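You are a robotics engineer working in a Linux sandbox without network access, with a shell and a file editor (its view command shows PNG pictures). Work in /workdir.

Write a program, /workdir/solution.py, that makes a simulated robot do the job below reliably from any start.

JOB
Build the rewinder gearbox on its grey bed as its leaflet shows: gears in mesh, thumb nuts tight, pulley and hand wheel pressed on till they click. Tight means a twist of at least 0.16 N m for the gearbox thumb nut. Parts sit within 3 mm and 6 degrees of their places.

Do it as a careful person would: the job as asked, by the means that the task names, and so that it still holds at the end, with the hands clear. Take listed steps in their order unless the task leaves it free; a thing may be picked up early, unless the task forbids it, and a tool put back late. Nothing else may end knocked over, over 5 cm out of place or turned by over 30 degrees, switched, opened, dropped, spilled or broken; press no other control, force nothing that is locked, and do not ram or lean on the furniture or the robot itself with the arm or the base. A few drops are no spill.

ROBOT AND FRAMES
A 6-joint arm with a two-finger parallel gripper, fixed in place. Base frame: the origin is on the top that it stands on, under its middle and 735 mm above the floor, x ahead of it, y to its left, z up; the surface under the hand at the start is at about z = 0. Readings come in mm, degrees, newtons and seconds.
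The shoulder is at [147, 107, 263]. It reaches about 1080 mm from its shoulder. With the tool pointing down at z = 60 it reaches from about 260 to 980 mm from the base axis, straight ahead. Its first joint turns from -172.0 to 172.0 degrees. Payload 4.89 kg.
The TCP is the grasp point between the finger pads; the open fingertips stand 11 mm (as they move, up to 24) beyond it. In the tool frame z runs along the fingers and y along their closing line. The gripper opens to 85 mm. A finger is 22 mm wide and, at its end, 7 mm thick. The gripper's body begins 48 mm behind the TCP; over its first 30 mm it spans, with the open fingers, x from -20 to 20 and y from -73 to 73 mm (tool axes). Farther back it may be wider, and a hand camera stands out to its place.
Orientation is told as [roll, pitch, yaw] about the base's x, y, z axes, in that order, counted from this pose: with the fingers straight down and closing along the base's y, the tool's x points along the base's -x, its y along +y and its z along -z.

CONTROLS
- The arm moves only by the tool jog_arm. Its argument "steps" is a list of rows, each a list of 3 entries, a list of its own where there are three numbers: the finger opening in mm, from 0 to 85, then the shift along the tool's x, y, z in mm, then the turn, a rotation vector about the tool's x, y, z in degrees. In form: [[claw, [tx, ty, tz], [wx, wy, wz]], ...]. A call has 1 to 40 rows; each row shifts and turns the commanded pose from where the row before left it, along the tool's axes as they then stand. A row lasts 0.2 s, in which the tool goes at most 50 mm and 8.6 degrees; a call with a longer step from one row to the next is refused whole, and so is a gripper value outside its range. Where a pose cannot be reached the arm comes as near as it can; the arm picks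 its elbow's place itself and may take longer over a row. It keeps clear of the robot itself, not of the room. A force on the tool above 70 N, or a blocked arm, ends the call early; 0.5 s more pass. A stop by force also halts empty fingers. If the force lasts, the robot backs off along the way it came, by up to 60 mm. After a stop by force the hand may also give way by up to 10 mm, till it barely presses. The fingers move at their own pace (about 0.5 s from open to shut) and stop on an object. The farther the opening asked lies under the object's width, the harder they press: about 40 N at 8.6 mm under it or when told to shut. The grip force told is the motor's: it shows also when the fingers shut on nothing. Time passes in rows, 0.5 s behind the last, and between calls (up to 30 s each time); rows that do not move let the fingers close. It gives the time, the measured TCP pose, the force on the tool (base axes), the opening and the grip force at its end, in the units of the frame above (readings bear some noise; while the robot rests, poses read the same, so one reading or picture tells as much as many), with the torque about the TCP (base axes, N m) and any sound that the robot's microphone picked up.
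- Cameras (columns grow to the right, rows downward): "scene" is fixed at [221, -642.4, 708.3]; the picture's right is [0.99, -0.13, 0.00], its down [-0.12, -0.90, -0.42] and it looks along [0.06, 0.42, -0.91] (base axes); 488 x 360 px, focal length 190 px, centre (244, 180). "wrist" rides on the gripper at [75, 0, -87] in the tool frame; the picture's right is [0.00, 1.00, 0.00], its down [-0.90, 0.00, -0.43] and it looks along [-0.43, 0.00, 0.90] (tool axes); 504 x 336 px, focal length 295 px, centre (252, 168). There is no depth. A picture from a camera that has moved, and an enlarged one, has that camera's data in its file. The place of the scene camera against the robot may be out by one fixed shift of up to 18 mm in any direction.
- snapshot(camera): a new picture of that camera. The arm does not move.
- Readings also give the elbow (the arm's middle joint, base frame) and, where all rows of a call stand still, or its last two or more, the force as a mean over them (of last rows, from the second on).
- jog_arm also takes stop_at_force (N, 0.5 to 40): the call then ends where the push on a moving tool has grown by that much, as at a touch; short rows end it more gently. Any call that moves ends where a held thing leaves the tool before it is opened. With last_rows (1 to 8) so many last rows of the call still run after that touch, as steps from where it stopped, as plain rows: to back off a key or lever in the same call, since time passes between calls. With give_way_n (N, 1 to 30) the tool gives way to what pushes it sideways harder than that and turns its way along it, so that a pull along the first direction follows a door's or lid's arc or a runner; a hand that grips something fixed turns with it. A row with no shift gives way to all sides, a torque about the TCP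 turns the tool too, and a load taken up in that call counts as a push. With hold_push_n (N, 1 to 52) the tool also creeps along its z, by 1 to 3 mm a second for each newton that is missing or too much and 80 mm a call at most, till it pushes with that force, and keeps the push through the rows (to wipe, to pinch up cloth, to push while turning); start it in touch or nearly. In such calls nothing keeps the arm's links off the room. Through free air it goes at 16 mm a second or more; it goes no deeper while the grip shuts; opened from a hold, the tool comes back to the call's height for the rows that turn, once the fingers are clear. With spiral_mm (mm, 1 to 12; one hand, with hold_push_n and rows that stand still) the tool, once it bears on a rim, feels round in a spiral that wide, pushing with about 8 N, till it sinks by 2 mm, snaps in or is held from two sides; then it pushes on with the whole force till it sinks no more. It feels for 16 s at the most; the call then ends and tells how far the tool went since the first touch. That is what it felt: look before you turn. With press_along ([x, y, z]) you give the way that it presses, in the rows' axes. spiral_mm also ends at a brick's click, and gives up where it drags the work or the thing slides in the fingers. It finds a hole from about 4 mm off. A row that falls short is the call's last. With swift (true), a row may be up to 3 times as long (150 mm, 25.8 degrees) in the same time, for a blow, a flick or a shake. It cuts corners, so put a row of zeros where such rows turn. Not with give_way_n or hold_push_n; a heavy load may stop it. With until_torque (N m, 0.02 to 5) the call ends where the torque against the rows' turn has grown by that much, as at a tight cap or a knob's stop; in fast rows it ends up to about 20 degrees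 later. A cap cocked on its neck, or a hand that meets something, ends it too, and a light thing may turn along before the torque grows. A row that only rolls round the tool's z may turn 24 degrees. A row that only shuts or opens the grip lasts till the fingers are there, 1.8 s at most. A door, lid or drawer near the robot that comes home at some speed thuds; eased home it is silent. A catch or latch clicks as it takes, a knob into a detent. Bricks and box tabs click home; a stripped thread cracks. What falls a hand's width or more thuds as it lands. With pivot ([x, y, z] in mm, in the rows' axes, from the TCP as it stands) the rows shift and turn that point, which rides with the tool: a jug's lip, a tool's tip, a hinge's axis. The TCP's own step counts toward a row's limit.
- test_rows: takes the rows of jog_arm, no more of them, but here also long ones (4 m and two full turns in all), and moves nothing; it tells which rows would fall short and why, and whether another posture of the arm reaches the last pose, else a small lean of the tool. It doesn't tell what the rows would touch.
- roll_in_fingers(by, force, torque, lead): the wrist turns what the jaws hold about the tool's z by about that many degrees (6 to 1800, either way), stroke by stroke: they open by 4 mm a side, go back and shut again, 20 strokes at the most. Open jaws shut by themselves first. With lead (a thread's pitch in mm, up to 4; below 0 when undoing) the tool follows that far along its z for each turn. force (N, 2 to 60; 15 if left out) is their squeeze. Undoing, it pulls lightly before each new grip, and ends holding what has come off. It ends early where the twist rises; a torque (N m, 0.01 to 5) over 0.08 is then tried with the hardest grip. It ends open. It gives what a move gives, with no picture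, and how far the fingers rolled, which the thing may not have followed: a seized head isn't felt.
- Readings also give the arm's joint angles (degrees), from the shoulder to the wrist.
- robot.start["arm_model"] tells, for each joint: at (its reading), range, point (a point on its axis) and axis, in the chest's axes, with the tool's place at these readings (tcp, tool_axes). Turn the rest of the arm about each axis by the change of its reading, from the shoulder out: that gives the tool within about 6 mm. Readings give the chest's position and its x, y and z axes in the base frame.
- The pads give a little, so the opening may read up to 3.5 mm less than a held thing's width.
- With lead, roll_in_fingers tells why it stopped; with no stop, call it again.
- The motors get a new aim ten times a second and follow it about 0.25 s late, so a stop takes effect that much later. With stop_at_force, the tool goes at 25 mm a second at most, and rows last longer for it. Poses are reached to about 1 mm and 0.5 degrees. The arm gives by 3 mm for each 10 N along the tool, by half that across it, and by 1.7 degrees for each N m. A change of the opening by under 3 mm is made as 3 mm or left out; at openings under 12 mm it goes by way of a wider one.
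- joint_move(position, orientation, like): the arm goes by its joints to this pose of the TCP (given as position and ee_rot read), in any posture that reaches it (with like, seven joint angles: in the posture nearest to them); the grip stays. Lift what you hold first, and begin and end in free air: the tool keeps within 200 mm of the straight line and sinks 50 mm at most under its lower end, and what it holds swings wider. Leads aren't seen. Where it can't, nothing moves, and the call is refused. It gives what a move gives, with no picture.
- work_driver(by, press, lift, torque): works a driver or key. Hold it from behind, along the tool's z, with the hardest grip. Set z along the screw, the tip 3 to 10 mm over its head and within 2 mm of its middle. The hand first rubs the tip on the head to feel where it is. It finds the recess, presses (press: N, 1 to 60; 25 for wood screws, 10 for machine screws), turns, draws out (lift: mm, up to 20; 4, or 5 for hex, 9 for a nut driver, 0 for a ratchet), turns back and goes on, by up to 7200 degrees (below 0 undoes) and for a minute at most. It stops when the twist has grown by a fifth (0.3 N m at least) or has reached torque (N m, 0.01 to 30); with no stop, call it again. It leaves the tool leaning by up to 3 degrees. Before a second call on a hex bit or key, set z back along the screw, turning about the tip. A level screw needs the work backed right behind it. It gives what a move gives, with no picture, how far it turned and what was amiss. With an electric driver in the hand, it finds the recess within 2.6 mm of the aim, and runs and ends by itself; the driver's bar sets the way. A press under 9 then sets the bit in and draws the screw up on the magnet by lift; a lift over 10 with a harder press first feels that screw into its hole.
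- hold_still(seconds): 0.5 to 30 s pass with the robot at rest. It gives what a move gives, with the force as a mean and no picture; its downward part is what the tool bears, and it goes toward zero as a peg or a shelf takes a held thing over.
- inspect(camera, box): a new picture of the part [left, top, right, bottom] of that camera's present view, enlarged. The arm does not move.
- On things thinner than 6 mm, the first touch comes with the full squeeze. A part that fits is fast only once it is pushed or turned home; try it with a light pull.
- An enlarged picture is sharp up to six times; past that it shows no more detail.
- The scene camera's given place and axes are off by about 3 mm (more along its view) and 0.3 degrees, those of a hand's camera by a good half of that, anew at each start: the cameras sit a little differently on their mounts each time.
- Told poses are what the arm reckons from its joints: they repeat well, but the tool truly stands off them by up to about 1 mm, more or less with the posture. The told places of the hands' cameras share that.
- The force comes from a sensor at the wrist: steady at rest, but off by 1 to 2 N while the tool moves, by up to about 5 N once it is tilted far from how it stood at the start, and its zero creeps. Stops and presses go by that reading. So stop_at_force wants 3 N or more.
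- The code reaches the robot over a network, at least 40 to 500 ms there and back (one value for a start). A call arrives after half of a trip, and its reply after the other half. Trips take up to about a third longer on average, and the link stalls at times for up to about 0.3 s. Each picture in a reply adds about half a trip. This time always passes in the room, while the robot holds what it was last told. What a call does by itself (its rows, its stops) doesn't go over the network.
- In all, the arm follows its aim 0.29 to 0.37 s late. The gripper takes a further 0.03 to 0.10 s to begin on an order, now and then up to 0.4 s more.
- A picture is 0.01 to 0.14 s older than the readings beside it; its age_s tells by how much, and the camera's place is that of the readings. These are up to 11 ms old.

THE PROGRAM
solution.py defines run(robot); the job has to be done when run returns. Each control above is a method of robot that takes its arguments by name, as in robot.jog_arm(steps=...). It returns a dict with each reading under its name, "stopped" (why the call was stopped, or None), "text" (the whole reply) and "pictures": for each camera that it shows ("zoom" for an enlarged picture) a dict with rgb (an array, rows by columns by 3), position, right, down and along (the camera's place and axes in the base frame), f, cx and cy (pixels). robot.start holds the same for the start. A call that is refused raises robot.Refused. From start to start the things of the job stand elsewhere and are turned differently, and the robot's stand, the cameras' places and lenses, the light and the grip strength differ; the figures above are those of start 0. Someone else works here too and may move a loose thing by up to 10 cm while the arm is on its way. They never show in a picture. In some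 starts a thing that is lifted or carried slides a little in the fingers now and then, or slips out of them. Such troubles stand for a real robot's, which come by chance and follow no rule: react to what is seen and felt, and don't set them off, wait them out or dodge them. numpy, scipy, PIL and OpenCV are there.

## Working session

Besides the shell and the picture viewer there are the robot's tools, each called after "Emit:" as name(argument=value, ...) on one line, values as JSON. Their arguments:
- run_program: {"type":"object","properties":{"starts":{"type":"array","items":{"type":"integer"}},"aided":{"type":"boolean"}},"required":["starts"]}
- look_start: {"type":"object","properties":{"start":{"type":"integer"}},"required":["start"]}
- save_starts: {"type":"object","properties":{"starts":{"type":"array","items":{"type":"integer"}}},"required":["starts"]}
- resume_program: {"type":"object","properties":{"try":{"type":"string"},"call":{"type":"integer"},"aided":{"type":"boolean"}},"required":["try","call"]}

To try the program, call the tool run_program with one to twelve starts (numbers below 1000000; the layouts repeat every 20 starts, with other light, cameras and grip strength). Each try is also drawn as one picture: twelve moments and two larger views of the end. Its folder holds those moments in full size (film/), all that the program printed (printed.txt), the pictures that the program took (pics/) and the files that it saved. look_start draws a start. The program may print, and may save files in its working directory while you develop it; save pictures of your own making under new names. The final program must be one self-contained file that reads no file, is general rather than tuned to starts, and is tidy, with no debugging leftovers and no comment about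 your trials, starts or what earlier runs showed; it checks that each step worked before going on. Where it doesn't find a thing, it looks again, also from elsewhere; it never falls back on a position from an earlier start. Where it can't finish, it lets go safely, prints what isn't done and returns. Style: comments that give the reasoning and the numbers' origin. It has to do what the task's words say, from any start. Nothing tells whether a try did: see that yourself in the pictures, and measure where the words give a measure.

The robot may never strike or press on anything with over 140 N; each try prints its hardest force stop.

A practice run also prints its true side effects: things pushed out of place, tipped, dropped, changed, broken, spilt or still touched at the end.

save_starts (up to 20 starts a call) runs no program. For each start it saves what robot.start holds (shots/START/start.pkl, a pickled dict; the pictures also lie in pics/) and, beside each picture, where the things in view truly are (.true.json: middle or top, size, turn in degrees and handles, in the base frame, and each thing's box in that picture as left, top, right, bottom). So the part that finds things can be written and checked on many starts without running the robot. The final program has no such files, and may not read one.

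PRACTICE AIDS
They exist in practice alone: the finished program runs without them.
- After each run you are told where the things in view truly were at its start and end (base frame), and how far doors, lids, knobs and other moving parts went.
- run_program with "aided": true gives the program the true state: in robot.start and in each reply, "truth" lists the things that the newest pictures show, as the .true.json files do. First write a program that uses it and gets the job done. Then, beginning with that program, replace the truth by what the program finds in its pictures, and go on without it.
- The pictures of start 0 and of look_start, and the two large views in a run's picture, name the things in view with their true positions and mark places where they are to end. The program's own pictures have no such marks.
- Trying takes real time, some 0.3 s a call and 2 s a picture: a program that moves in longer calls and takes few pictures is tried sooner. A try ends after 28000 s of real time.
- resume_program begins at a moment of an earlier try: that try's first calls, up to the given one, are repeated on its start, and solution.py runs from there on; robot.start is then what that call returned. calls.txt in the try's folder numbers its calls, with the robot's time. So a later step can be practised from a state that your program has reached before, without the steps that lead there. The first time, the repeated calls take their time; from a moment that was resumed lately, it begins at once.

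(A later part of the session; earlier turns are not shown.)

```bash
cd /workdir; cat src/a_base.py src/b_pics.py src/c_fit.py src/d_parts.py
```

```text
import contextlib
import functools
import itertools
import math
import re

import cv2
import numpy as np
from scipy.ndimage import binary_erosion
from scipy.optimize import least_squares
from scipy.spatial import cKDTree
from scipy.spatial.distance import cdist
from scipy.spatial.transform import Rotation

# ---------------------------------------------------------------- geometry

UP = np.array([0.0, 0.0, 1.0])
DOWN = np.diag([-1.0, 1.0, -1.0])       # the tool's axes at roll = pitch = yaw = 0


def turn(vector):
    """Rotation matrix of a rotation vector in degrees."""
    return Rotation.from_rotvec(np.asarray(vector, float), degrees=True).as_matrix()


def turn_of(matrix):
    return Rotation.from_matrix(matrix).as_rotvec(degrees=True)


def about_z(angle):
    c, s = math.cos(math.radians(angle)), math.sin(math.radians(angle))
    return np.array([[c, -s, 0.0], [s, c, 0.0], [0.0, 0.0, 1.0]])


def about_y(angle):
    c, s = math.cos(math.radians(angle)), math.sin(math.radians(angle))
    return np.array([[c, 0.0, s], [0.0, 1.0, 0.0], [-s, 0.0, c]])


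def tool_axes(yaw, lean=0.0):
    """Fingers down, closing level; a positive lean raises the camera's side."""
    return about_z(yaw) @ about_y(lean) @ DOWN


def heading(vector):
    return math.degrees(math.atan2(vector[1], vector[0]))


def along(angle):
    return about_z(angle)[:, 0]


def wrap(angle, period=360.0):
    return (angle + period / 2) % period - period / 2


def unit(vector):
    return vector / np.linalg.norm(vector, axis=-1, keepdims=True)


def apart(a, b):
    """Level distance of two points."""
    return math.hypot(a[0] - b[0], a[1] - b[1])


def at_height(point, z):
    return np.array([point[0], point[1], z], float)


def climb(merit, x, spread, tries):
    """Improves x by random steps that shrink from `spread` to a tenth of it: (merit, x)."""
    dice, x, best = np.random.default_rng(0), np.array(x, float), merit(x)
    for size in np.geomspace(1, 0.1, tries):
        trial = x + size * dice.normal(0, spread) * (dice.random(len(x)) < 0.6)
        value = merit(trial)
        if value > best:
            best, x = value, trial
    return best, x


class Pose:
    """A place and axes (columns) in an outer frame."""

    def __init__(self, p, R=None):
        self.p = np.array(p, float)
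        self.R = np.eye(3) if R is None else np.array(R, float)

    def __matmul__(self, inner):
        return Pose(self.p + self.R @ inner.p, self.R @ inner.R)

    def inverse(self):
        return Pose(-self.R.T @ self.p, self.R.T)

    def out(self, points):
        return np.asarray(points, float) @ self.R.T + self.p

    def into(self, points):
        return (np.asarray(points, float) - self.p) @ self.R

    def shifted(self, shift):
        return Pose(self.p + shift, self.R)

    def raised(self, dz):
        return Pose(self.p + UP * dz, self.R)

    def toward(self, other, share):
        return Pose(self.p + share * (other.p - self.p), turn(share * turn_of(other.R @ self.R.T)) @ self.R)


class Trouble(Exception):
    """A step did not work; the text says what was seen or felt."""


class NoWay(Trouble):
    """No clear way was found; the arm has not moved."""


class Missing(Trouble):
    """A part is not where the record has it."""


class Slipped(Trouble):
    """The held part has left the fingers."""


class Unfinished(Exception):
    """A part is in its place but not fast, which starting its step anew would not mend."""


# ---------------------------------------------------------------- the arm

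# Link lengths as robot.start["arm_model"] gives them.
SHOULDER = np.array([60.0, 0.0, 263.0])     # where the first two joint axes cross
UPPER_ARM, FOREARM = 425.0, 392.2
WRIST_ASIDE, WRIST_LINK, WRIST_TO_TCP = 134.0, 100.0, 242.0
ROLL_LIMIT = 170.0                          # the last joint ends at 175 degrees
INNER_REACH = 285.0                         # nearer than this the wrist meets the robot's column


class Posture:
    """The arm's elbow-up posture for a tool pose."""

    def __init__(self, pose):
        z = pose.R[:, 2]
        self.wrist = pose.p - WRIST_TO_TCP * z
        w = self.wrist - SHOULDER
        self.radius = max(math.hypot(w[0], w[1]), WRIST_ASIDE + 1)
        self.swing = heading(w) - math.degrees(math.asin(WRIST_ASIDE / self.radius))
        ahead, left = along(self.swing), along(self.swing + 90)
        self.forearm_end = self.wrist - WRIST_LINK * unit(np.cross(z, left)) - WRIST_ASIDE * left
        a, b = (self.forearm_end - SHOULDER) @ ahead, self.forearm_end[2] - SHOULDER[2]
        self.stretch = math.hypot(a, b)
        fold = (UPPER_ARM ** 2 + self.stretch ** 2 - FOREARM ** 2) / (2 * UPPER_ARM * self.stretch)
        rise = math.atan2(b, a) + math.acos(min(1.0, max(-1.0, fold)))
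        self.elbow = SHOULDER + UPPER_ARM * (math.cos(rise) * ahead + math.sin(rise) * UP)
        y0 = unit(left - (left @ z) * z)
        y = pose.R[:, 1]
        self.roll = math.degrees(math.atan2(np.cross(y0, y) @ z, y0 @ y))
        self.sideways = math.degrees(math.asin(np.clip(z @ left, -1, 1)))
        link, forearm = self.wrist - self.forearm_end - WRIST_ASIDE * left, self.forearm_end - self.elbow
        self.nod = math.degrees(math.atan2(np.cross(link, forearm) @ left, link @ forearm))

    def reachable(self, spare=0.0):
        # 5 mm short of the straight arm the elbow still bends by 13 degrees and steers well.
        # With the tool 90 degrees sideways two wrist joints line up; the first of them ends at a nod of -156.
        return (self.stretch < UPPER_ARM + FOREARM - 5 - spare and self.radius > INNER_REACH + spare
                and abs(self.roll) < ROLL_LIMIT - spare / 2 and abs(self.sideways) < 60 and abs(self.nod) < 140)


def between(a, b, arc=False):
    """Poses from a to b, one row apart. The last joint is never led through its end stop;
    with arc the way goes round the robot's column instead of straight."""
    whole = turn_of(b.R @ a.R.T)
    pa, pb = Posture(a), Posture(b)
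    spin = (pb.swing - pa.swing) - (pb.roll - pa.roll)
    if np.linalg.norm(whole) < 30 and abs(spin) < 90:
        spin = 0.0
    rest = turn_of(about_z(-spin) @ b.R @ a.R.T)
    ra, rb = apart(a.p, SHOULDER), apart(b.p, SHOULDER)
    ha, hb = heading(a.p - SHOULDER), heading(b.p - SHOULDER)
    length = math.hypot(max(ra, rb) * math.radians(hb - ha), rb - ra, b.p[2] - a.p[2]) if arc else np.linalg.norm(b.p - a.p)
    count = max(1, math.ceil(length / 45), math.ceil((abs(spin) + np.linalg.norm(rest)) / 8))     # a row's limits: 50 mm, 8.6 degrees
    poses = []
    for t in np.arange(1, count + 1) / count:
        p = a.p + t * (b.p - a.p)
        if arc:
            p = at_height(SHOULDER + along(ha + t * (hb - ha)) * (ra + t * (rb - ra)), p[2])
        poses.append(Pose(p, about_z(t * spin) @ turn(t * rest) @ a.R))
    return poses


class Arm:
    """Turns poses into rows of jog_arm and keeps the newest readings."""

    def __init__(self, robot):
        self.robot = robot
        self.heard = []
        self.take(robot.start)
        self.claw = 85.0

    def take(self, reply):
        R = Rotation.from_euler("xyz", reply["ee_rot"], degrees=True).as_matrix() @ DOWN
        self.pose = self.aim = Pose(reply["position"], R)
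        self.force = np.array(reply["contact_force"], float)
        self.gap = reply["finger_gap"]
        if reply.get("heard"):
            self.heard.append(str(reply["heard"]))
        return reply

    def rows(self, poses):
        rows, before = [], self.aim
        for pose in poses:
            step = before.inverse() @ pose
            rows.append([float(self.claw), step.p.tolist(), turn_of(step.R).tolist()])
            before = pose
        return rows

    def still(self, count):
        return [[float(self.claw), [0.0, 0.0, 0.0], [0.0, 0.0, 0.0]] for _ in range(count)]

    def jog(self, rows, **options):
        """Runs the rows, 40 a call; returns why it stopped early, or None."""
        for first in range(0, len(rows), 40):
            stopped = self.take(self.robot.jog_arm(steps=rows[first:first + 40], **options))["stopped"]
            if stopped and "left the tool" in stopped:
                raise Slipped("it slipped out of the fingers")
            if stopped:
                return stopped
        return None

    def follow(self, poses, **options):
        """Rows count from the commanded pose, which is not told, so `aim` keeps track of it."""
        stopped = self.jog(self.rows(poses) + self.still(1), **options)
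        miss = poses[-1].inverse() @ self.pose
        if not stopped and np.linalg.norm(self.force) > 4:
            self.aim = poses[-1]        # the arm gives under a load
        elif not stopped and np.linalg.norm(miss.p) < 1.5:
            # The servo lands within 0.6 mm, so only a share of a small miss is a wrong idea of the aim.
            self.aim = poses[-1] @ Pose(0.4 * miss.p, turn(0.4 * turn_of(miss.R)))
        return stopped

    def move(self, poses):
        """Goes through free air to the last of these poses."""
        for _ in range(3):
            stopped = self.follow(poses)
            if stopped:
                raise Trouble("the arm was stopped: " + stopped)
            if np.linalg.norm(self.pose.p - poses[-1].p) < 1.5:
                return
            poses = between(self.aim, poses[-1])
        if np.linalg.norm(self.pose.p - poses[-1].p) > 6:
            raise Trouble("the arm does not get where it should")

    def go(self, pose):
        self.move(between(self.aim, pose))

    def feel(self, pose, force, by_way_of=()):
        """Goes toward the pose till it meets that force; tells whether it met something."""
        poses = [self.aim]
        for goal in (*by_way_of, pose):
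            poses += between(poses[-1], goal)
        if not self.follow(poses[1:], stop_at_force=force):
            return np.linalg.norm(self.force) > 4
        # After such a stop the commanded pose lies on the rows' line, as far along as the tool got.
        line = [a.toward(b, np.clip((self.pose.p - a.p) @ (b.p - a.p) / (np.sum((b.p - a.p) ** 2) + 1e-9), 0, 1))
                for a, b in zip(poses, poses[1:])]
        self.aim = min(line, key=lambda k: np.linalg.norm(k.p - self.pose.p))
        return True

    def allows(self, poses):
        """Whether the robot's own check for reach and self-collision passes these poses."""
        picks = poses[::-1][::len(poses) // 40 + 1][::-1]
        return "would fall short" not in self.robot.test_rows(steps=self.rows(picks))

    def set_claw(self, opening):
        self.claw = opening
        self.follow([self.aim])


# ---------------------------------------------------------------- pictures

# The hand camera as the robot's description gives it: right, down and along in the tool's axes.
MOUNT = Pose([75.0, 0.0, -87.0], np.array([[0.0, 1.0, 0.0], [-0.9027, 0.0, -0.4302], [-0.4302, 0.0, 0.9027]]).T)
MOUNT.R = Rotation.from_matrix(MOUNT.R).as_matrix()
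WIDTH, HEIGHT = 504, 336


def tip_reach(gap):
    """How far the fingertips stand beyond the TCP. Each finger swings on a 57.5 mm link,
    which gives the described 11 mm when open and 24 mm when shut."""
    return math.sqrt(57.5 ** 2 - (gap / 2 - 5.7) ** 2) - 33.0


class View:
    """A picture of the hand camera and the pose of the tool that it was taken from."""

    def __init__(self, eye, picture, tool, gap):
        self.eye, self.tool, self.gap = eye, tool, gap
        self.f, self.centre = picture["f"], np.array([picture["cx"], picture["cy"]], float)
        self.rgb = np.asarray(picture["rgb"], np.float32) if "rgb" in picture else None
        self.slopes, self.paints, self.open = {}, {}, None
        self.twin = None        # the same framing over another background: then only edges in both count

    @property
    def camera(self):
        return self.tool @ self.eye.mount

    def project(self, points, camera=None):
        q = (camera or self.camera).into(points)
        return self.centre + self.f * q[..., :2] / np.maximum(q[..., 2:], 1e-3)

    def rays(self, pixels):
        q = (np.asarray(pixels, float) - self.centre) / self.f
        return np.concatenate([q, np.ones_like(q[..., :1])], -1) @ self.camera.R.T

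    def on_level(self, pixels, z):
        rays, origin = self.rays(pixels), self.camera.p
        return origin + rays * (z - origin[2]) / np.minimum(rays[..., 2:], -1e-3)

    def scale(self, point):
        """Pixels a millimetre at that point."""
        return self.f / max(self.camera.into(point)[2], 1.0)

    def behind_fingers(self, points):
        """Whether the line of sight to each point passes through a finger or its links."""
        origin, q = self.eye.mount.p, self.tool.into(points)
        tip, hidden = tip_reach(self.gap), np.zeros(q.shape[:-1], bool)
        for x in (19.0, 11.5, 8.0, 4.0, 0.0, -4.0, -8.0, -11.5):
            t = (x - origin[0]) / np.minimum(q[..., 0] - origin[0], -1e-3)
            y = np.abs(origin[1] + t * (q[..., 1] - origin[1])) - self.gap / 2
            back = tip - (origin[2] + t * (q[..., 2] - origin[2]))
            hidden |= (t < 1) & (back > (-1 if x < 12 else 36)) & (y > -0.6) & (y < 10 + 0.6 * back)
        return hidden

    def shows(self, points, border=3):
        pixels = self.project(points)
        inside = (pixels > border).all(-1) & (pixels < [WIDTH - border, HEIGHT - border]).all(-1)
        return inside & ~self.behind_fingers(points)

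    def slope(self, blur):
        """Structure tensor of the colour picture, in units of its own grain."""
        if blur not in self.slopes:
            smooth = cv2.GaussianBlur(self.rgb, (0, 0), blur)
            gx, gy = (cv2.Sobel(smooth, cv2.CV_32F, i, 1 - i) for i in (1, 0))
            tensor = np.dstack([(gx * gx).sum(2), (gx * gy).sum(2), (gy * gy).sum(2)])
            self.slopes[blur] = tensor / max(np.percentile(tensor[..., 0] + tensor[..., 2], 45), 1.0)
        return self.slopes[blur]

    def edge_strength(self, pixels, normals, blur):
        t = sample(self.slope(blur), pixels)
        nx, ny = normals[..., 0], normals[..., 1]
        strength = np.sqrt(np.maximum(t[..., 0] * nx * nx + 2 * t[..., 1] * nx * ny + t[..., 2] * ny * ny, 0))
        return strength if self.twin is None else np.minimum(strength, self.twin.edge_strength(pixels, normals, blur))


def sample(image, pixels):
    """Bilinear look-up on a 2-D array of pixel places; a pixel's middle is at +0.5."""
    q = np.clip(pixels - 0.5, -9, 9999).astype(np.float32)
    return cv2.remap(image, q[..., 0], q[..., 1], cv2.INTER_LINEAR)


class Eye:
    """The hand camera, with its mount as calibrated at this start."""

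    def __init__(self, arm):
        self.arm = arm
        self.mount = MOUNT
        self.lens = {key: arm.robot.start["pictures"]["wrist"][key] for key in ("f", "cx", "cy")}
        self.wood = None            # the bench's chroma, which takes out the camera's colour cast

    def blind(self, tool, gap=85.0):
        """The geometry of a picture from that pose, without taking it."""
< truncated lines 373-505 >
... an edge."""
    shifts, turns = (np.array([k[i] for k in freedom], float) for i in (0, 1))
    start, amount, share = pose, np.zeros(len(freedom)), 0.0
    for reach in reaches:
        rates, offsets, weights = [], [], []
        for view in views:
            points, pixels, normals = outline.edges(pose, view)
            if len(points) < 6:
                continue
            ticks = np.arange(-reach - 0.25, reach + 0.3, 0.25)
            s = view.edge_strength(pixels[:, None] + normals[:, None] * ticks[:, None], normals[:, None], 1.0)
            crest = (s[:, 1:-1] >= s[:, :-2]) & (s[:, 1:-1] > s[:, 2:])
            merit = np.where(crest, s[:, 1:-1] * np.exp(-(ticks[1:-1] / reach) ** 2), 0)
            strength = merit.max(1)
            offsets.append(ticks[1:-1][merit.argmax(1)])
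            weights.append(np.where(strength > 2.2, strength / (strength + 4), 0))
            moved = [points + 0.01 * (shift + np.cross(np.radians(spin), points - pose.p)) for shift, spin in zip(shifts, turns)]
            rates.append(np.stack([((view.project(m) - pixels) * normals).sum(1) / 0.01 for m in moved], 1))
        if not rates:
            return start, 0.0
        rate, offset, weight = np.concatenate(rates), np.concatenate(offsets), np.concatenate(weights)
        change = np.zeros(len(freedom))
        for tolerance in (reach, reach / 2, 0.7, 0.7):
            # Neighbouring points share their errors, so each counts as 2 px uncertain.
            w = weight / (1 + ((offset - rate @ change) / tolerance) ** 2) / 2.0 ** 2
            change = np.linalg.solve(rate.T @ (rate * w[:, None]) + np.eye(len(amount)), rate.T @ (w * offset) - amount)
        amount += change
        pose = Pose(start.p + amount @ shifts, turn(amount @ turns) @ start.R)
        share = np.mean((weight > 0) & (np.abs(offset - rate @ change) < 1.2))
    return pose, share


NONE = np.zeros(3)
ON_BENCH = [([5, 0, 0], NONE), ([0, 5, 0], NONE)]
YAW_FREE = [(NONE, [0, 0, 3])]


def meeting(far, first, near, second, height):
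    """Joins the fits of a part in two views, each made as if the bench were at its known height.
    That height is good to 1.5 mm and a fit to 0.5 mm; the nearer view counts more."""
    slants = [(pose.raised(height).p - view.camera.p) / (pose.p[2] + height - view.camera.p[2])
              for view, pose in ((far, first), (near, second))]
    gap, spread = second.p - first.p, slants[1] - slants[0]
    dz = -(gap @ spread) / (spread @ spread + (0.5 / 1.5) ** 2)
    return Pose(0.3 * (first.p + dz * slants[0]) + 0.7 * (second.p + dz * slants[1]), second.R)


# ---------------------------------------------------------------- the bed

# Measured from pictures. The bed's frame: x along the holes from the purple gear's place to the
# orange one's, y toward the leaflet, z from the bench.
BED_TOP = 22.0
HOLES = (-54.0, -18.0, 18.0, 54.0)
STUDS = (-100.0, 100.0)
STUD_TOP = 90.0
BORE_TOP = BED_TOP - 1.2     # under the faint chamfer begins the dark bore, the edge that shows best
HOLE = Outline(rings=[(4.05, BORE_TOP, ALL)])
BED_HOLES = Outline(rings=[(*ring, u, 0.0) for u in HOLES for ring in HOLE.rings])


def bar_kernel(angle, step, parts):
    """A raster pattern of rectangles (half length, half width, weight), turned by the angle."""
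    size = math.hypot(*np.max(parts, 0)[:2]) // step * step
    q = np.abs(level_grid(Pose(NONE), size, size, step) @ about_z(angle))
    kernel = np.zeros(q.shape[:2], np.float32)
    for half_u, half_v, weight in parts:
        kernel[(q[..., 0] <= half_u) & (q[..., 1] <= half_v)] = weight
    for sign in (1, -1):
        kernel[kernel * sign > 0] /= max(np.abs(kernel[kernel * sign > 0]).sum(), 1e-9)
    return kernel


def best_bar(mask, grid, step, parts):
    """Where and at what angle a pattern of rectangles matches a mask best: (score, pose)."""
    best = (-1.0, None)
    for angle in range(0, 180, 4):
        match = cv2.filter2D(mask, -1, bar_kernel(angle, step, parts), borderType=cv2.BORDER_CONSTANT)
        at = np.unravel_index(match.argmax(), match.shape)
        if match[at] > best[0]:
            best = (float(match[at]), Pose(grid[at], about_z(angle)))
    return best


def hole_contrast(view, bed, span, twist):
    """Shifts and turns the bed till four dark spots lie at its holes: (contrast, pose)."""
    light = np.log(cv2.GaussianBlur(view.rgb.mean(2), (0, 0), max(0.6, 1.2 * view.scale(bed.p))) + 4)
    ticks = np.linspace(-span, span, 25)
    shifts = np.stack([*np.meshgrid(ticks, ticks), np.zeros((25, 25))], -1).reshape(-1, 1, 3)
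    spots = np.array([[u + du, dv, BED_TOP] for u in HOLES for du, dv in ((0, 0), (-10, 0), (10, 0), (0, -10), (0, 10))])
    best = (-1.0, bed)
    for angle in np.linspace(-twist, twist, 9):
        pose = Pose(bed.p, about_z(angle) @ bed.R)
        value = sample(light, view.project(pose.out(spots) + shifts)).reshape(-1, 4, 5)
        contrast = value[..., 1:].min(2) - value[..., 0]
        contrast = 0.8 * contrast.min(1) + 0.2 * contrast.mean(1)
        if contrast.max() > best[0]:
            best = (float(contrast.max()), pose.shifted(shifts[contrast.argmax(), 0]))
    return best


def spot_bed(view, wood):
    """The bed in an overview: a dark grey 256 x 68 mm bar with four holes. None if it isn't there."""
    c = against_wood(view, wood)
    grey = (np.abs(c[..., 0] + 0.24) < 0.16) & (np.abs(c[..., 1] - 0.38) < 0.2) & (c[..., 2] < -0.1) & (c[..., 2] > -1.5)
    grid = level_grid(Pose([560, 0, 8]), 480, 720, 4)
    mask = sample(grey.astype(np.float32), view.project(grid)) * view.shows(grid)
    score, bed = best_bar(mask.astype(np.float32), grid, 4, [(150, 56, -1), (134, 40, 0), (126, 32, 1)])
    if score < 0.5:
        return None
    contrast, bed = hole_contrast(view, Pose(at_height(bed.p, 0), bed.R), 14, 5)
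    return bed if contrast > 0.2 else None


def label_side(view, bed):
    """Above 0 if the bed's white lettering lies toward its -y, as it has to."""
    ink = []
    for side in (-1, 1):
        grid = level_grid(bed @ Pose([0, 26 * side, 8]), 45, 5, 0.5)
        strip = sample(view.rgb.mean(2), view.project(grid))
        ink.append(np.diff(cv2.GaussianBlur(strip, (0, 0), 1), axis=1).std() / strip.mean())
    return ink[0] - ink[1]


def calibrate(eye, views, bed):
    """Finds the camera's true mount and the bed's place together, from the holes as seen with the
    hand turned several ways. Returns the bed and the error that is left, in mm."""
    sights = []
    for view in views:
        rough, _ = slide(view, BED_HOLES, hole_contrast(view, bed, 9, 2)[1], 1.5)
        rough, _ = refine([view], BED_HOLES, rough, ON_BENCH + YAW_FREE)
        for u in HOLES:
            hole, share = refine([view], HOLE, rough @ Pose([u, 0, 0]), ON_BENCH, (2, 2))
            if share > 0.4:
                sights.append((view, u, view.project(hole.raised(BORE_TOP).p)))
    if min(sum(u == hole for _, u, _ in sights) for hole in HOLES) < 3:
        return bed, math.inf

    def apply(x):
        eye.mount = MOUNT @ Pose(x[:3], turn(x[3:6]))
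        return Pose(bed.p + x[6:9], about_z(x[9]) @ bed.R)

    def errors(x):
        pose = apply(x)
        misses = [(view.on_level(pixel, pose.p[2] + BORE_TOP) - pose.out([u, 0, 0]))[:2] for view, u, pixel in sights]
        # A sighting is good to 0.1 mm; the mount is off by some 2 mm and 0.2 degrees.
        return np.concatenate([np.ravel(misses) / 0.1, x[:3] / 2.0, x[3:6] / 0.2])

    result = least_squares(errors, np.zeros(10), loss="soft_l1")
    return apply(result.x), 0.1 * float(np.sqrt(np.mean(result.fun[:-6] ** 2)))


# ---------------------------------------------------------------- the parts

def circle(radius, z, count):
    a = np.linspace(0, 2 * math.pi, count, endpoint=False)
    return np.stack([radius * np.cos(a), radius * np.sin(a), z + 0 * a], 1)


class Disc:
    """An upright cylinder: corners span its hull, points lie on its faces about 6 mm apart."""

    def __init__(self, radius, low, high, x=0.0):
        count = max(8, int(radius * 1.2))
        self.volume, self.middle = math.pi * radius ** 2 * (high - low), (low + high) / 2
        self.corners = np.concatenate([circle(radius, z, 20) for z in (low, high)]) + [x, 0, 0]
        wall = [circle(radius, z, count) for z in np.linspace(low, high, math.ceil((high - low) / 9) + 1)]
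        face = [circle(r, high, max(6, int(r * 1.2))) for r in np.arange(radius - 6, 0, -7.0)]
        self.points = np.concatenate(wall + face + [[[0, 0, high]]]) + [x, 0, 0]


class Block:
    def __init__(self, half_x, half_y, top):
        self.volume, self.middle = 4 * half_x * half_y * top, top / 2
        self.corners = np.array([[x, y, z] for x in (-half_x, half_x) for y in (-half_y, half_y) for z in (0, top)], float)
        x, y = (np.linspace(-h, h, math.ceil(h / 3) + 1) for h in (half_x, half_y))
        self.points = np.stack(np.meshgrid(x, y, [top]), -1).reshape(-1, 3)


class Grip:
    """A stretch of a part's axis over which it is `width` wide; the pads need `least` mm of it."""

    def __init__(self, width, low, high, least=7.0):
        self.width, self.low, self.high, self.least = width, low, high, least


class Kind:
    """A kind of part; its frame lies in the middle of its foot. It is fitted with the first of its grips
    and the fingertips at height `tips`. Once fallen, its axis rests at one of the tilts in `rests`.
    It looks the same after a turn by `period` about its z; `sweep` is room for what may be anywhere round it.
    `marked` is 1 if only its top, -1 if only its foot has a middle that stands out from its paint."""

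    def __init__(self, name, colour, solids, outline, grips=(), tips=0.0, rests=(), period=0, sweep=(), marked=0):
        self.name, self.colour, self.solids, self.outline = name, colour, solids, outline
        self.grips, self.tips, self.rests, self.period, self.marked = grips, tips, rests, period, marked
        self.points = np.concatenate([solid.points for solid in (*solids, *sweep)])
        self.corners = np.concatenate([solid.corners for solid in solids])
        self.radius, self.height = np.hypot(*self.corners.T[:2]).max(), self.corners[:, 2].max()
        self.centre = UP * np.average([k.middle for k in solids], weights=[k.volume for k in solids])
        self.either_way = len(solids) == 1          # a plain cylinder or bar has no top
        self.topple = math.degrees(math.atan2(self.radius, self.centre[2]))     # tilted less, it falls back on its foot

    def resting(self, spot, angle, tilt=0.0):
        """Its pose on a level surface, with its centre over the spot and its top tilted toward that heading."""
        R = about_z(angle) @ about_y(tilt)
        return Pose(spot - at_height(R @ self.centre, (self.corners @ R[2]).min()), R)


def spacer_kind(name, h):
    outline = Outline(rings=[(7.3, h, ALL), (4.2, h - 0.8, ALL), (7.5, 0.3, NEAR)], walls=[(7.5, 1, h - 1)])
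    return Kind(name + " spacer", "white", [Disc(7.5, 0, h)], outline, [Grip(15, 0, h, min(7.0, 0.55 * h))], max(2.0, h - 22.0), (90,))


def hub_outline(low, h):
    return Outline(rings=[(4.2, h - 0.8, ALL), (6.0, h, ALL), (7.0, h - 1, FAR)], walls=[(7.0, low, h - 2)])


# All sizes were measured from enlarged pictures. The fingers take 20 mm of a part's length where
# it has so much, and keep 2 mm over the bench or over a gear's big wheel. On the pulley they go
# down to the bench, to get both of its thin flanges. The tilts at rest follow from the shapes.
WHEEL, PINION, BY_THE_WHEEL = Disc(25.5, 0, 8), Disc(13.5, 8, 19), Grip(51, 0, 8, 4.5)
PINION_BORE = Outline(rings=[(4.2, 18.2, ALL), (5.0, 19, FAR)])
SHAFT = Kind("shaft", "steel", [Disc(4, 0, 72)],
             Outline(rings=[(2.8, 72, ALL), (4.0, 70.8, ALL)], walls=[(4.0, 40, 69)]), [Grip(8, 46, 71, 5)], 52.0, (90,))
FREE_SHAFT = Outline(rings=[*SHAFT.outline.rings, (4.0, 1.2, NEAR)], walls=[(4.0, 3, 69)])      # out of any hole
SPACERS = [spacer_kind(*k) for k in (("short", 8), ("medium", 18), ("long", 28), ("extra long", 38))]
PURPLE = Kind("purple gear", "purple", [WHEEL, PINION, Disc(7, 19, 62)], hub_outline(24, 62),
              [Grip(14, 22, 61, 10), BY_THE_WHEEL], 40.0, (109,))
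GREEN, YELLOW = (Kind(colour + " gear", colour, [WHEEL, PINION], PINION_BORE, [Grip(27, 8, 19), BY_THE_WHEEL], 10.0, (90, 180))
                 for colour in ("green", "yellow"))
ORANGE = Kind("orange gear", "orange", [WHEEL, Disc(7, 8, 32)], hub_outline(10, 32),
              [Grip(14, 8, 31, 10), BY_THE_WHEEL], 12.0, (90, 128))
GEARS = [PURPLE, GREEN, YELLOW, ORANGE]
PILLAR = Kind("pillar", "teal", [Disc(9, 0, 49)],
              Outline(rings=[(8.8, 49, ALL), (3.2, 48.2, ALL), (9.0, 0.3, NEAR)], walls=[(9.0, 1, 48)]), [Grip(18, 0, 49)], 28.0, (90,))
NUT = Kind("thumb nut", "red", [Disc(7.5, 0, 4), Disc(12.5, 4, 14)],
           Outline(rings=[(5.15, 14, ALL), (3.4, 14, ALL)]), [Grip(25, 4, 14, 6)], 2.0, (90, 180), marked=1)
PULLEY = Kind("pulley", "blue", [Disc(17, 0, 12.7), Disc(8.6, 12.7, 14)],
              Outline(rings=[(16.9, 12.6, ALL), (8.6, 14, ALL), (17.0, 0.3, NEAR)]), 
              [Grip(34, 0, 12.7, 9.5)], 0.3, (90, 180), marked=-1)
HAND_WHEEL = Kind("hand wheel", "blue", [Disc(28, 0, 11), Disc(9.4, 11, 14)],
                  Outline(rings=[(27.8, 11, FAR), (9.4, 14, ALL), (28.0, 0.3, NEAR)]), [Grip(56, 0, 11, 6)], 2.0, (94, 150),
                  sweep=[Disc(26, 11, 38)])     # its black handle
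COVER_HOLES = ((-100, 3.3), (-54, 7.5), (-18, 4.4), (18, 4.4), (54, 7.5), (100, 3.3))
COVER = Kind("cover", "teal", [Block(112, 16, 8)],
             Outline(rings=[(r, 8, ALL, u, 0) for u, r in COVER_HOLES],
                     lines=[((-100, v, 8), (100, v, 8)) for v in (-16, 16)]), [Grip(32, 0, 8, 4)], 2.0, period=180)
RACK = Kind("rack", "black", [Block(70, 18, 20)], None, period=180)
RACK_HOLES, RACK_FLOOR = (-51.0, -17.0, 17.0, 51.0), 4.0
LOOSE_KINDS = [RACK, COVER, *GEARS, HAND_WHEEL, PULLEY, PILLAR, NUT, *SPACERS]
BED_SOLIDS = [Block(134, 34, 8), Block(112, 16, BED_TOP)] + [Disc(3, BED_TOP, STUD_TOP, u) for u in STUDS]


def tilt_of(pose):
    return math.degrees(math.acos(np.clip(pose.R[2, 2], -1, 1)))


class Part:
    """A part on the bench; score tells how well it matched, from 0 to 1 for one seen from close by."""

    def __init__(self, kind, pose, score=0.0):
        self.kind, self.pose, self.score = kind, pose, score
        self.studied = self.fitted = False

    @property
    def points(self):
        return self.pose.out(self.kind.points)

    @property
    def hulls(self):
        return [self.pose.out(solid.corners) for solid in self.kind.solids]

    @property
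    def place(self):
        return self.pose.out(self.kind.centre)

    @property
    def upright(self):
        return tilt_of(self.pose) < 3

    def overlaps(self, other):
        """Whether the middle of either lies within the other, as seen from above."""
        return any(np.hypot(*(a.points - b.place)[:, :2].T).min() < 7 for a, b in ((self, other), (other, self)))
```

```bash
cd /workdir; sed -n 90,154p src/b_pics.py; sed -n 1,72p src/c_fit.py
```

```text
        self.mount = MOUNT
        self.lens = {key: arm.robot.start["pictures"]["wrist"][key] for key in ("f", "cx", "cy")}
        self.wood = None            # the bench's chroma, which takes out the camera's colour cast

    def blind(self, tool, gap=85.0):
        """The geometry of a picture from that pose, without taking it."""
        return View(self, self.lens, tool, gap)

    def view(self, picture):
        # The picture's axes are told more finely than ee_rot, so the tool's axes come from them.
        axes = np.stack([picture["right"], picture["down"], picture["along"]], 1)
        R = Rotation.from_matrix(axes).as_matrix() @ MOUNT.R.T
        return View(self, picture, Pose(self.arm.pose.p, R), self.arm.gap)

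    def wide(self):
        return self.view(self.arm.robot.snapshot(camera="wrist")["pictures"]["wrist"])

    def close(self, points, margin):
        """An enlarged picture of these points, with a margin in mm; six times at the most."""
        blind = self.blind(self.arm.pose)
        points = np.atleast_2d(points)
        pixels, pad = blind.project(points), margin * blind.scale(points.mean(0))
        low, high = pixels.min(0) - pad, pixels.max(0) + pad
        high_px = 2 * int(min(max((high[1] - low[1]) / 2, (high[0] - low[0]) / 3, 28), HEIGHT / 2))
        size = np.array([high_px * 3 // 2, high_px])
        corner = np.clip((low + high - size) / 2, 0, [WIDTH, HEIGHT] - size).astype(int)
        reply = self.arm.robot.inspect(camera="wrist", box=[int(k) for k in (*corner, *(corner + size))])
        return self.view(reply["pictures"]["zoom"])


def level_grid(frame, half_u, half_v, step):
    """Points of a level raster round a frame's origin; rows run along its y, columns along its x."""
    u, v = np.meshgrid(np.arange(-half_u, half_u + 1e-6, step), np.arange(-half_v, half_v + 1e-6, step))
    return frame.out(np.dstack([u, v, np.zeros_like(u)]))


def chroma(rgb):
    """Log red/green, log blue/green and log brightness; the first two hardly change with shade."""
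    logs = np.log(rgb + 4.0)
    return np.stack([logs[..., 0] - logs[..., 1], logs[..., 2] - logs[..., 1], np.log(rgb.max(-1) + 4.0)], -1)


def wood_chroma(view):
    """The commonest warm colour of a picture of the bench."""
    c = chroma(cv2.GaussianBlur(view.rgb, (0, 0), 1.5)).reshape(-1, 3)
    warm = c[(c[:, 0] - c[:, 1] > 0.25) & (c[:, 2] > math.log(45))]
    if len(warm) < 2000:
        return None
    middle = np.median(warm[:, :2], 0)
    for _ in range(5):
        near = warm[np.abs(warm[:, :2] - middle).max(1) < 0.08]
        middle = near[:, :2].mean(0) if len(near) else middle
    return middle


def against_wood(view, wood, blur=0.8):
    """Chroma and brightness of each pixel, counted from those of the bench."""
    c = chroma(cv2.GaussianBlur(view.rgb, (0, 0), blur))
    c[..., :2] -= wood
    bench = ((np.abs(c[..., :2]).max(2) < 0.08) & (c[..., 2] > np.percentile(c[..., 2], 75) - 0.7)).astype(np.float32)
    overall = np.median(c[..., 2][bench > 0]) if bench.sum() > 200 else np.median(c[..., 2])
    small = [cv2.resize(k, None, fx=0.125, fy=0.125, interpolation=cv2.INTER_AREA) for k in (bench * c[..., 2], bench)]
    total, weight = (cv2.GaussianBlur(k, (0, 0), 4) for k in small)
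    c[..., 2] -= cv2.resize((total + 0.01 * overall) / (weight + 0.01), (WIDTH, HEIGHT))
    return c


# ---------------------------------------------------------------- fitting edges

ALL, NEAR, FAR = 0, 1, -1       # which half of a ring can be seen, as from the camera


class Outline:
    """The edges of a thing in its own frame: rings about its z (radius, height, half, and
    optionally x, y), round walls (radius, from, to) and straight lines (start, end)."""

    def __init__(self, rings=(), walls=(), lines=()):
        self.rings, self.walls, self.lines = rings, walls, lines

    def edges(self, pose, view):
        """Points on the edges that the view shows, with their directions."""
        eye = pose.into(view.camera.p)
        points, ways = [], []
        for radius, z, half, *middle in self.rings:
            a = np.linspace(0, 2 * math.pi, int(np.clip(8 * radius, 32, 90)), endpoint=False)
            out = np.stack([np.cos(a), np.sin(a), 0 * a], 1)
            ring = radius * out + [*(middle or (0, 0)), z]
            facing = (out * unit(eye - ring)).sum(1)
            seen = np.ones(len(a), bool) if half == ALL else facing > 0.04 if half == NEAR else facing < -0.02
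            points.append(ring[seen])
            ways.append(np.cross(UP, out)[seen])
        lines = [(np.array(a, float), np.array(b, float)) for a, b in self.lines]
        for radius, low, high in self.walls:
            off = math.hypot(eye[0], eye[1])
            if off > 2 * radius:
                for side in (-1, 1):
                    rim = radius * along(heading(eye) + side * math.degrees(math.acos(radius / off)))
                    lines.append((rim + UP * low, rim + UP * high))
        for a, b in lines:
            count = int(np.clip(np.linalg.norm(b - a) / 1.5, 3, 40))
            points.append(np.linspace(a, b, count))
            ways.append(np.tile(unit(b - a), (count, 1)))
        points, ways = pose.out(np.concatenate(points)), np.concatenate(ways) @ pose.R.T
        seen = view.shows(points)
        points, ways = points[seen], ways[seen]
        pixels = view.project(points)
        run = unit(view.project(points + 0.01 * ways) - pixels + 1e-12)
        return points, pixels, run[:, ::-1] * [1, -1]


def edge_score(view, pixels, normals, blur):
    """0 to 1 for each point: how clearly an edge runs there in the expected direction."""
    s = view.edge_strength(pixels, normals, blur) - 1.5 * view.edge_strength(pixels, normals[..., ::-1] * [1, -1], blur)
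    s = np.maximum(s, 0)
    return s / (s + 3)


def slide(view, outline, pose, span, ways=np.eye(3)[:2]):
    """Shifts the outline along two directions, by up to span mm, to where it meets most edges."""
    score = 0.0
    for last in (False, True):
        points, pixels, normals = outline.edges(pose, view)
        if len(points) < 12:
            return pose, 0.0
        scale = view.scale(points.mean(0))
        step = 0.8 / scale if last else max(span / 18, 1.0 / scale)
        ticks = np.arange(-math.ceil(span / step), math.ceil(span / step) + 1) * step
        shifts = np.stack(np.meshgrid(ticks, ticks), -1).reshape(-1, 2)
        rate = np.stack([view.project(points + way) - pixels for way in ways])
        blur = 1.0 if last else min(3.0, max(1.0, round(0.6 * step * scale)))
        scores = edge_score(view, pixels + np.tensordot(shifts, rate, 1), normals, blur).mean(1)
        pose, score, span = pose.shifted(shifts[scores.argmax()] @ ways), scores.max(), 1.5 * step
    return pose, score


def refine(views, outline, pose, freedom, reaches=(4, 3, 2, 2)):
    """Least-squares fit of the outline to the nearest edges, within reaches (pixels).
```

```bash
cd /workdir; cat src/e_find.py src/f_room.py
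```

```text
# ---------------------------------------------------------------- finding things

# Chroma of each paint, counted from the bench's, as measured in pictures.
PAINTS = {"red": (0.96, 0.18), "green": (-0.72, -0.94), "orange": (0.89, -0.80), "purple": (0.48, 1.18),
          "teal": (-1.30, 0.12), "blue": (-0.62, 1.02), "yellow": (0.08, -1.32), "white": (-0.11, 0.19)}


def ramp(value, low, high):
    return np.clip((value - low) / (high - low), 0, 1).astype(np.float32)


def paint(view, colour):
    """0 to 1 for each pixel: how well it has that colour."""
    if colour not in view.paints:
        if "all" not in view.paints:
            view.paints["all"] = against_wood(view, view.eye.wood)
        c = view.paints["all"]
        if colour == "wood":
            share = ramp(np.hypot(c[..., 0], c[..., 1]), 0.15, 0.09) * ramp(c[..., 2], -1.4, -1.0)
        elif colour == "steel":     # a quarter of it mirrors the bench
            share = (1 - paint(view, "wood")) / 0.75
        elif colour == "black":
            share = ramp(c[..., 2], -1.1, -1.5) * ramp(np.hypot(c[..., 0] + 0.1, c[..., 1] - 0.15), 0.6, 0.4)
        else:
            size = math.hypot(*PAINTS[colour])
            way = np.array(PAINTS[colour], np.float32) / size
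            depth, aside = c[..., :2] @ way / size, np.abs(c[..., :2] @ (way[::-1] * [1, -1]))
            share = ramp(depth, 0.25, 0.65) * ramp(aside / (0.04 + 0.36 * size * np.maximum(depth, 0.6)), 1.2, 0.8)
            if colour == "white":
                share *= ramp(depth, 2.6, 2.0) * ramp(c[..., 2], -1.9, -1.4)
        view.paints[colour] = share
    return view.paints[colour]


def hull_mask(view, hulls, corner=(0, 0), size=(WIDTH, HEIGHT)):
    """Which pixels of a part of the picture are covered by convex bodies (each as points)."""
    mask = np.zeros((2 * size[1], 2 * size[0]), np.uint8)
    for points in hulls:
        points = points[view.camera.into(points)[:, 2] > 8]
        if len(points) > 2:
            pixels = np.clip(2 * (view.project(points) - corner) - 0.5, -3e4, 3e4)
            cv2.fillConvexPoly(mask, cv2.convexHull((16 * pixels).astype(np.int32)), 255, cv2.LINE_8, 4)
    return cv2.resize(mask, tuple(size), interpolation=cv2.INTER_AREA).astype(np.float32) / 255


def open_pixels(view, hulls=()):
    """1 where the picture shows neither the fingers nor one of these bodies."""
    pixels = np.stack(np.meshgrid(np.arange(2, WIDTH, 4), np.arange(2, HEIGHT, 4)), -1)
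    fingers = view.behind_fingers(view.camera.p + 400 * view.rays(pixels)).astype(np.float32)
    covered = np.maximum(cv2.resize(fingers, (WIDTH, HEIGHT)), hull_mask(view, hulls))
    return (cv2.dilate(covered, np.ones((3, 3), np.uint8)) < 0.1).astype(np.float32)


def colour_share(view, part, colour):
    """How much of the part's silhouette has that colour, where the picture shows it."""
    inside = hull_mask(view, part.hulls) * view.open
    return (inside * paint(view, colour)).sum() / (inside.sum() + 20)


def crop(image, corner, size):
    return cv2.warpAffine(image, np.array([[1, 0, -corner[0]], [0, 1, -corner[1]]], float), tuple(size), flags=cv2.INTER_NEAREST)


def silhouette_score(view, kind, pose, shifts):
    """For each shift of the part on the bench: by how much more its colour fills its silhouette than
    a band round it, and how much that counts, by the share of it that can be seen."""
    pixels = view.project(pose.out(kind.corners))
    moves = view.project(pose.out(kind.corners).mean(0) + shifts) - view.project(pose.out(kind.corners).mean(0))
    band, span = math.ceil(3.5 * view.scale(pose.p)), int(np.abs(moves).max()) + 2
    if (pixels.max(0) < 0).any() or (pixels.min(0) > [WIDTH, HEIGHT]).any() or np.ptp(pixels, axis=0).max() > 1200 or span > 300:
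        return 0.0, 0.0
    corner = np.floor(pixels.min(0)).astype(int) - band
    size = np.ceil(pixels.max(0)).astype(int) + band - corner
    inside = hull_mask(view, [pose.out(solid.corners) for solid in kind.solids], corner, size)
    ring = cv2.dilate(inside, cv2.getStructuringElement(cv2.MORPH_ELLIPSE, (2 * band + 1,) * 2)) - inside
    seen = crop(view.open, corner - span, size + 2 * span)
    colour = seen * crop(paint(view, kind.colour), corner - span, size + 2 * span)
    sums = [sample(cv2.matchTemplate(image, shape, cv2.TM_CCORR), moves[None] + span + 0.5)[0] / max(shape.sum(), 1)
            for shape in (inside, ring) for image in (colour, seen)]
    return sums[0] / (sums[1] + 0.01) - sums[2] / (sums[3] + 0.01), ramp(sums[1], 0.45, 0.95) * ramp(sums[3], 0.3, 0.6)


def match_silhouette(views, kind, pose, span):
    """The best place within span mm of the pose, by all views together: (score, pose)."""
    ticks = np.unique(np.linspace(-span, span, 13))
    shifts = np.stack(np.meshgrid(ticks, ticks, [0]), -1).reshape(-1, 3)
    total, weight = np.zeros(len(shifts)), np.full(len(shifts), 0.25)
    for view in views:
        score, share = silhouette_score(view, kind, pose, shifts)
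        total, weight = total + score * share, weight + share
    best = (total / weight).argmax()
    return total[best] / weight[best], pose.shifted(shifts[best])


def blobs(view, kind):
    """Patches of the kind's colour and about its size: (middle on the bench, heading of its length)."""
    mask = (paint(view, kind.colour) * view.open > 0.5).astype(np.uint8)
    count, labels, stats, _ = cv2.connectedComponentsWithStats(mask)
    sides = np.sort(np.ptp(kind.corners, axis=0))
    for label in np.flatnonzero(stats[1:, cv2.CC_STAT_AREA] > 12) + 1:
        x, y, w, h, area = stats[label]
        pixels = np.argwhere(labels[y:y + h, x:x + w] == label)[:, ::-1] + [x + 0.5, y + 0.5]
        spots = view.on_level(pixels[::area // 400 + 1], min(kind.centre[2], kind.radius))
        area /= view.scale(spots.mean(0)) ** 2
        if 0.3 * sides[0] * sides[1] < area < 2.0 * sides[1] * sides[2]:
            length = np.linalg.eigh(np.cov(spots[:, :2].T))[1][:, 1]
            yield at_height(spots.mean(0), 0), heading(length)


def right_way_round(views, kind, pose):
    """From -1 to 1: whether the faces that close pictures show are marked or plain as this pose would have them."""
    votes, weight = 0.0, 0.5
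    for view in views:
        facing = unit(view.camera.p - pose.p) @ pose.R[:, 2]
        pixels = view.project(pose.out([circle(r, kind.height * (facing > 0), 16) for r in (1.5, 3, 4.5, 5.5, 9, 10.5)]))
        if view.scale(pose.p) > 1.5 and sample(view.open, pixels).mean() > 0.9:
            colours = chroma(sample(view.rgb, pixels))
            marked = np.mean(np.linalg.norm(colours[:4] - np.median(colours[4:], (0, 1)), axis=-1) > 0.5)
            votes, weight = votes + (2 * marked - 1) * facing * kind.marked, weight + abs(facing)
    return votes / weight


def best_rest(views, kind, spot, angle, tilts):
    """How a part near the spot stands or lies, with one of these tilts: (score, pose)."""
    def match(spot, angle, tilt, span):
        score, pose = match_silhouette(views, kind, kind.resting(spot, angle, tilt), span)
        if kind.marked and score > 0.3:
            score += 0.15 * right_way_round(views, kind, pose)
        return score - 0.03 * (tilt > 0), at_height(pose.out(kind.centre), spot[2]), angle, tilt

    whole = 180 if kind.either_way else 360
    best = max((match(spot, angle + a, tilt, 12) for tilt in tilts for a in range(0, whole, 20 if tilt % 180 else whole)), key=lambda k: k[0])
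    if best[0] > 0.2:
        turns = (-4, -2, 0, 2, 4) if kind.period else (-10, -5, 0, 5, 10) if best[3] % 180 else (0,)
        best = max((match(best[1], best[2] + a, best[3], 4) for a in turns), key=lambda k: k[0])
    return best[0], kind.resting(*best[1:])


def sightings(views, kind, inside, tilts):
    """All places where a part of this kind may be: (score, pose)."""
    tried = []
    for view in views:
        for spot, angle in blobs(view, kind):
            if inside(spot) and all(apart(spot, other) > 7 for other in tried):
                tried.append(spot)
                yield best_rest(views, kind, spot, angle, tilts)


def free_fit(views, kind, pose):
    """Fits a part's silhouettes with no surface taken for granted, for it may lean on something: (score, pose)."""
    def moved(x):
        R = pose.R @ turn([x[3], x[4], 0])
        return Pose(pose.out(kind.centre) + x[:3] - R @ kind.centre, R)

    score, x = climb(lambda x: match_silhouette(views, kind, moved(x), 0)[0], np.zeros(5), [3, 3, 3, 8, 8], 250)
    return score, moved(x)


def tent_points(half_width, half_depth, height, step=14.0):
    x, t = np.meshgrid(np.arange(-half_width, half_width + 1, step), np.linspace(-1, 1, int(height / step) * 2 + 1))
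    return np.stack([x, t * half_depth, (1 - np.abs(t)) * height], -1).reshape(-1, 3)


LEAFLET = (210.0, 96.0, 265.0)      # a tent card: half width, half depth, height


def find_leaflet(views, bed):
    """The leaflet faces the bed's +y side. It is found by the white margin along its foot and its
    sloping edges, with bare bench just outside of them. Returns (score, pose)."""
    w, d, h = LEAFLET

    def border(inset):
        foot = [(x, inset / math.hypot(d, h)) for x in np.linspace(-w + 12, w - 12, 14)]
        sides = [(side * (w - inset), t) for side in (-1, 1) for t in np.linspace(0.04, 0.3, 7)]
        return np.array([[x, -d + t * d, t * h] if t > 0 else [x, -d + inset, 0] for x, t in foot + sides])

    best = (0.0, bed @ Pose([0, 240, 0]))
    for spans, counts, inset in (((300, 130, 24), (41, 19, 13), 12), ((20, 20, 4), (11, 11, 9), 4), ((4, 4, 1), (9, 9, 5), 2)):
        u, v, angles = (np.linspace(-span, span, count) for span, count in zip(spans, counts))
        shifts = np.stack(np.meshgrid(u, v, [0]), -1).reshape(-1, 1, 3) @ bed.R.T
        start, best = best[1], (-1.0, None)
        for angle in angles:
            pose = Pose(start.p, about_z(angle) @ start.R)
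            total, weight = 0.0, 0.0
            for view in views:
                on, off = (view.project(pose.out(border(k)) + shifts) for k in (inset, -inset))
                seen = sample(view.open, on) * sample(view.open, off)
                wood = paint(view, "wood")
                total = total + seen * (sample(wood, off) - sample(wood, on)) * (0.5 + 0.5 * sample(paint(view, "white"), on))
                weight = weight + seen
            scores = (total / (weight + 0.3)).mean(1)
            if scores.max() > best[0]:
                best = (float(scores.max()), pose.shifted(shifts[scores.argmax(), 0]))
    return best


# ---------------------------------------------------------------- keeping clear

@functools.lru_cache(None)
def hand_boxes(gap):
    """The hand as boxes in the tool's axes, mirrored in y: corner, corner and the room to leave.
    The sizes are those described, and the linkage's as seen in pictures."""
    tip, g = tip_reach(gap), gap / 2
    swing = math.radians(33) - math.asin((g - 5.7) / 57.5)
    knee, heel = np.array([g + 31, tip - 51]), np.array([37 + 32 * math.cos(swing), -84 + 32 * math.sin(swing)])
    inner = 5.7 + (g - 5.7) * 29 / (tip + 33)
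    shin, calf = (2 * knee + heel) / 3, (knee + 2 * heel) / 3
    return np.array([
        (-11, g, tip - 20, 11, g + 8, tip, 0),                          # fingertips
        (-11, g, tip - 37, 11, g + 17, tip - 20, 1),                    # rest of the pads
        (-20, min(g, inner), -48, 20, g + 14, tip - 40, 1),             # inner links
        (-14, g, knee[1], 14, knee[0], tip - 37, 2),                    # outer links, in four steps
        (-14, g, shin[1], 14, max(knee[0], shin[0]), knee[1], 2),
        (-14, g, calf[1], 14, max(shin[0], calf[0]), shin[1], 2),
        (-14, -heel[0], heel[1] - 9, 14, heel[0], calf[1], 2),
        (-20, -42, -78, 20, 42, -48, 2),                                # body
        (-38, -42, -140, 38, 42, -78, 2),
        (38, -46, -104, 96, 46, -68, 5),                                # camera
    ], float)


def hand_corners(tool, gap, first=0):
    picks = [[x, y, z] for x in (0, 3) for y in (1, 4) for z in (2, 5)]
    corners = hand_boxes(gap)[first:, picks].reshape(-1, 3)
    return tool.out(np.concatenate([corners, corners * [1, -1, 1]]))


LINK_RADIUS = 44.0      # the wrist's links are 80 mm thick; the arm's model is good to some 4 mm


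def arm_spine(tool):
    """Points along the middle of the wrist's links and the forearm, with the ends of their housings."""
    posture = Posture(tool)
    wrist, end, z = posture.wrist, posture.forearm_end, tool.R[:, 2]
    middle = end + WRIST_ASIDE * along(posture.swing + 90)
    links = ((wrist + 110 * z, wrist - 20 * z, 6), (1.1 * wrist - 0.1 * middle, 1.1 * middle - 0.1 * wrist, 6),
             (middle, 1.15 * end - 0.15 * middle, 7), (end, posture.elbow, 14))
    return np.concatenate([np.linspace(*link) for link in links])


def box_distance(q, low, high):
    """Signed distance of points to boxes."""
    d = np.maximum(low - q[:, None], q[:, None] - high)
    return np.linalg.norm(np.maximum(d, 0), axis=2) + np.minimum(d.max(2), 0)


def clearance(tool, gap, points, load=None):
    """The least room in mm between the robot, with what it holds (points in the tool's axes),
    and the points; 30 stands for plenty."""
    room, q = 30.0, tool.into(points)
    near = q[(np.abs(q[:, 0] - 28) < 100) & (np.abs(q[:, 1]) < 105) & (np.abs(q[:, 2] + 58) < 112)]
    if len(near):
        boxes = hand_boxes(gap)
        near[:, 1] = np.abs(near[:, 1])
        room = min(room, (box_distance(near, boxes[:, :3], boxes[:, 3:6]) - boxes[:, 6]).min())
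    if load is not None and len(q):
        room = min(room, box_distance(q, load.min(0), load.max(0)).min())
    spine = arm_spine(tool)
    tall = points[points[:, 2] > spine[:, 2].min() - LINK_RADIUS - 30]
    return min(room, cdist(tall, spine).min() - LINK_RADIUS) if len(tall) else room


HALF_SPAN = 600.0       # the hand keeps this near to the bed; as far off stands the robot, at the bench's end


class Bench:
    """What is known to stand on the bench."""

    def __init__(self, bed):
        self.bed, self.parts = bed, []
        self.fixed = bed.out(np.concatenate([solid.points for solid in BED_SOLIDS]))
        self.hulls = [bed.out(solid.corners) for solid in BED_SOLIDS[:2]]
        self.wall = None                    # how far behind the bed the bench ends
        self.cells = level_grid(Pose(at_height(bed.p, 0), bed.R), 640, 480, 10)
        self.bare = np.zeros(self.cells.shape[:2], bool)        # where the bench's own top was seen
        self.clutter = np.zeros((0, 3))     # the outside of whatever else may stand there

    def add_leaflet(self, pose):
        points = pose.out(tent_points(*LEAFLET))
        self.fixed = np.concatenate([self.fixed, points])
        self.hulls.append(points)

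    def map_clutter(self, views):
        """A point that is seen in front of bare wood is empty. What can't be shown empty that way,
        and is neither a part nor the bed or leaflet, is kept away from where there is a choice."""
        levels = self.cells + np.arange(0, 201, 20)[:, None, None, None] * UP
        empty, seen = np.zeros(levels.shape[:3], bool), np.zeros(self.bare.shape, bool)
        for view in views:
            wood = cv2.erode(paint(view, "wood"), np.ones((3, 3))) * view.open
            empty |= [(sample(wood, view.project(k)) > 0.5) & (view.camera.into(k)[..., 2] > 8) for k in levels]
            seen |= sample(view.open, view.project(self.cells)) > 0.5
        self.bare |= empty[0]
        known = cKDTree(self.points()[:, :2]).query(self.cells[..., :2])[0] < 25
        filled = ~np.logical_or.accumulate(empty) & seen & ~known
        self.clutter = levels[filled & ~binary_erosion(filled)] + 20 * UP
        wide = cv2.erode(self.bare.astype(np.uint8), np.ones((3, 3), np.uint8)) > 0
        self.wall = max(self.bed.into(self.cells[wide])[:, 1].max() + 15, self.bed.into(self.fixed)[:, 1].max())

    def points(self, without=None):
        return np.concatenate([self.fixed] + [part.points for part in self.parts if part is not without])

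    def points_near(self, point, without=None):
        points = self.points(without)
        return points[(np.hypot(*(points - point)[:, :2].T) < 380) | (points[:, 2] > 100)]

    def room(self, tool, gap, points, load=None):
        """The least room to these points, the bench's top and the wall; below 0 also where out of reach."""
        if not Posture(tool).reachable() or abs(self.bed.into(tool.p)[0]) > HALF_SPAN:
            return -50.0
        corners, spine = hand_corners(tool, gap, 2), arm_spine(tool)
        # test_rows takes no heed of the fingers' opening, so the open hand is kept off the forearm here.
        if cdist(hand_corners(tool, 85.0), spine[-14:]).min() < 2 * LINK_RADIUS:
            return -50.0
        room = min(clearance(tool, gap, points, load), corners[:, 2].min() - 2, spine[:, 2].min() - LINK_RADIUS - 10)
        if self.wall is not None:
            behind = max(self.bed.into(corners)[:, 1].max(), self.bed.into(spine)[:, 1].max() + LINK_RADIUS)
            room = min(room, self.wall - 12 - behind)
        return room
```

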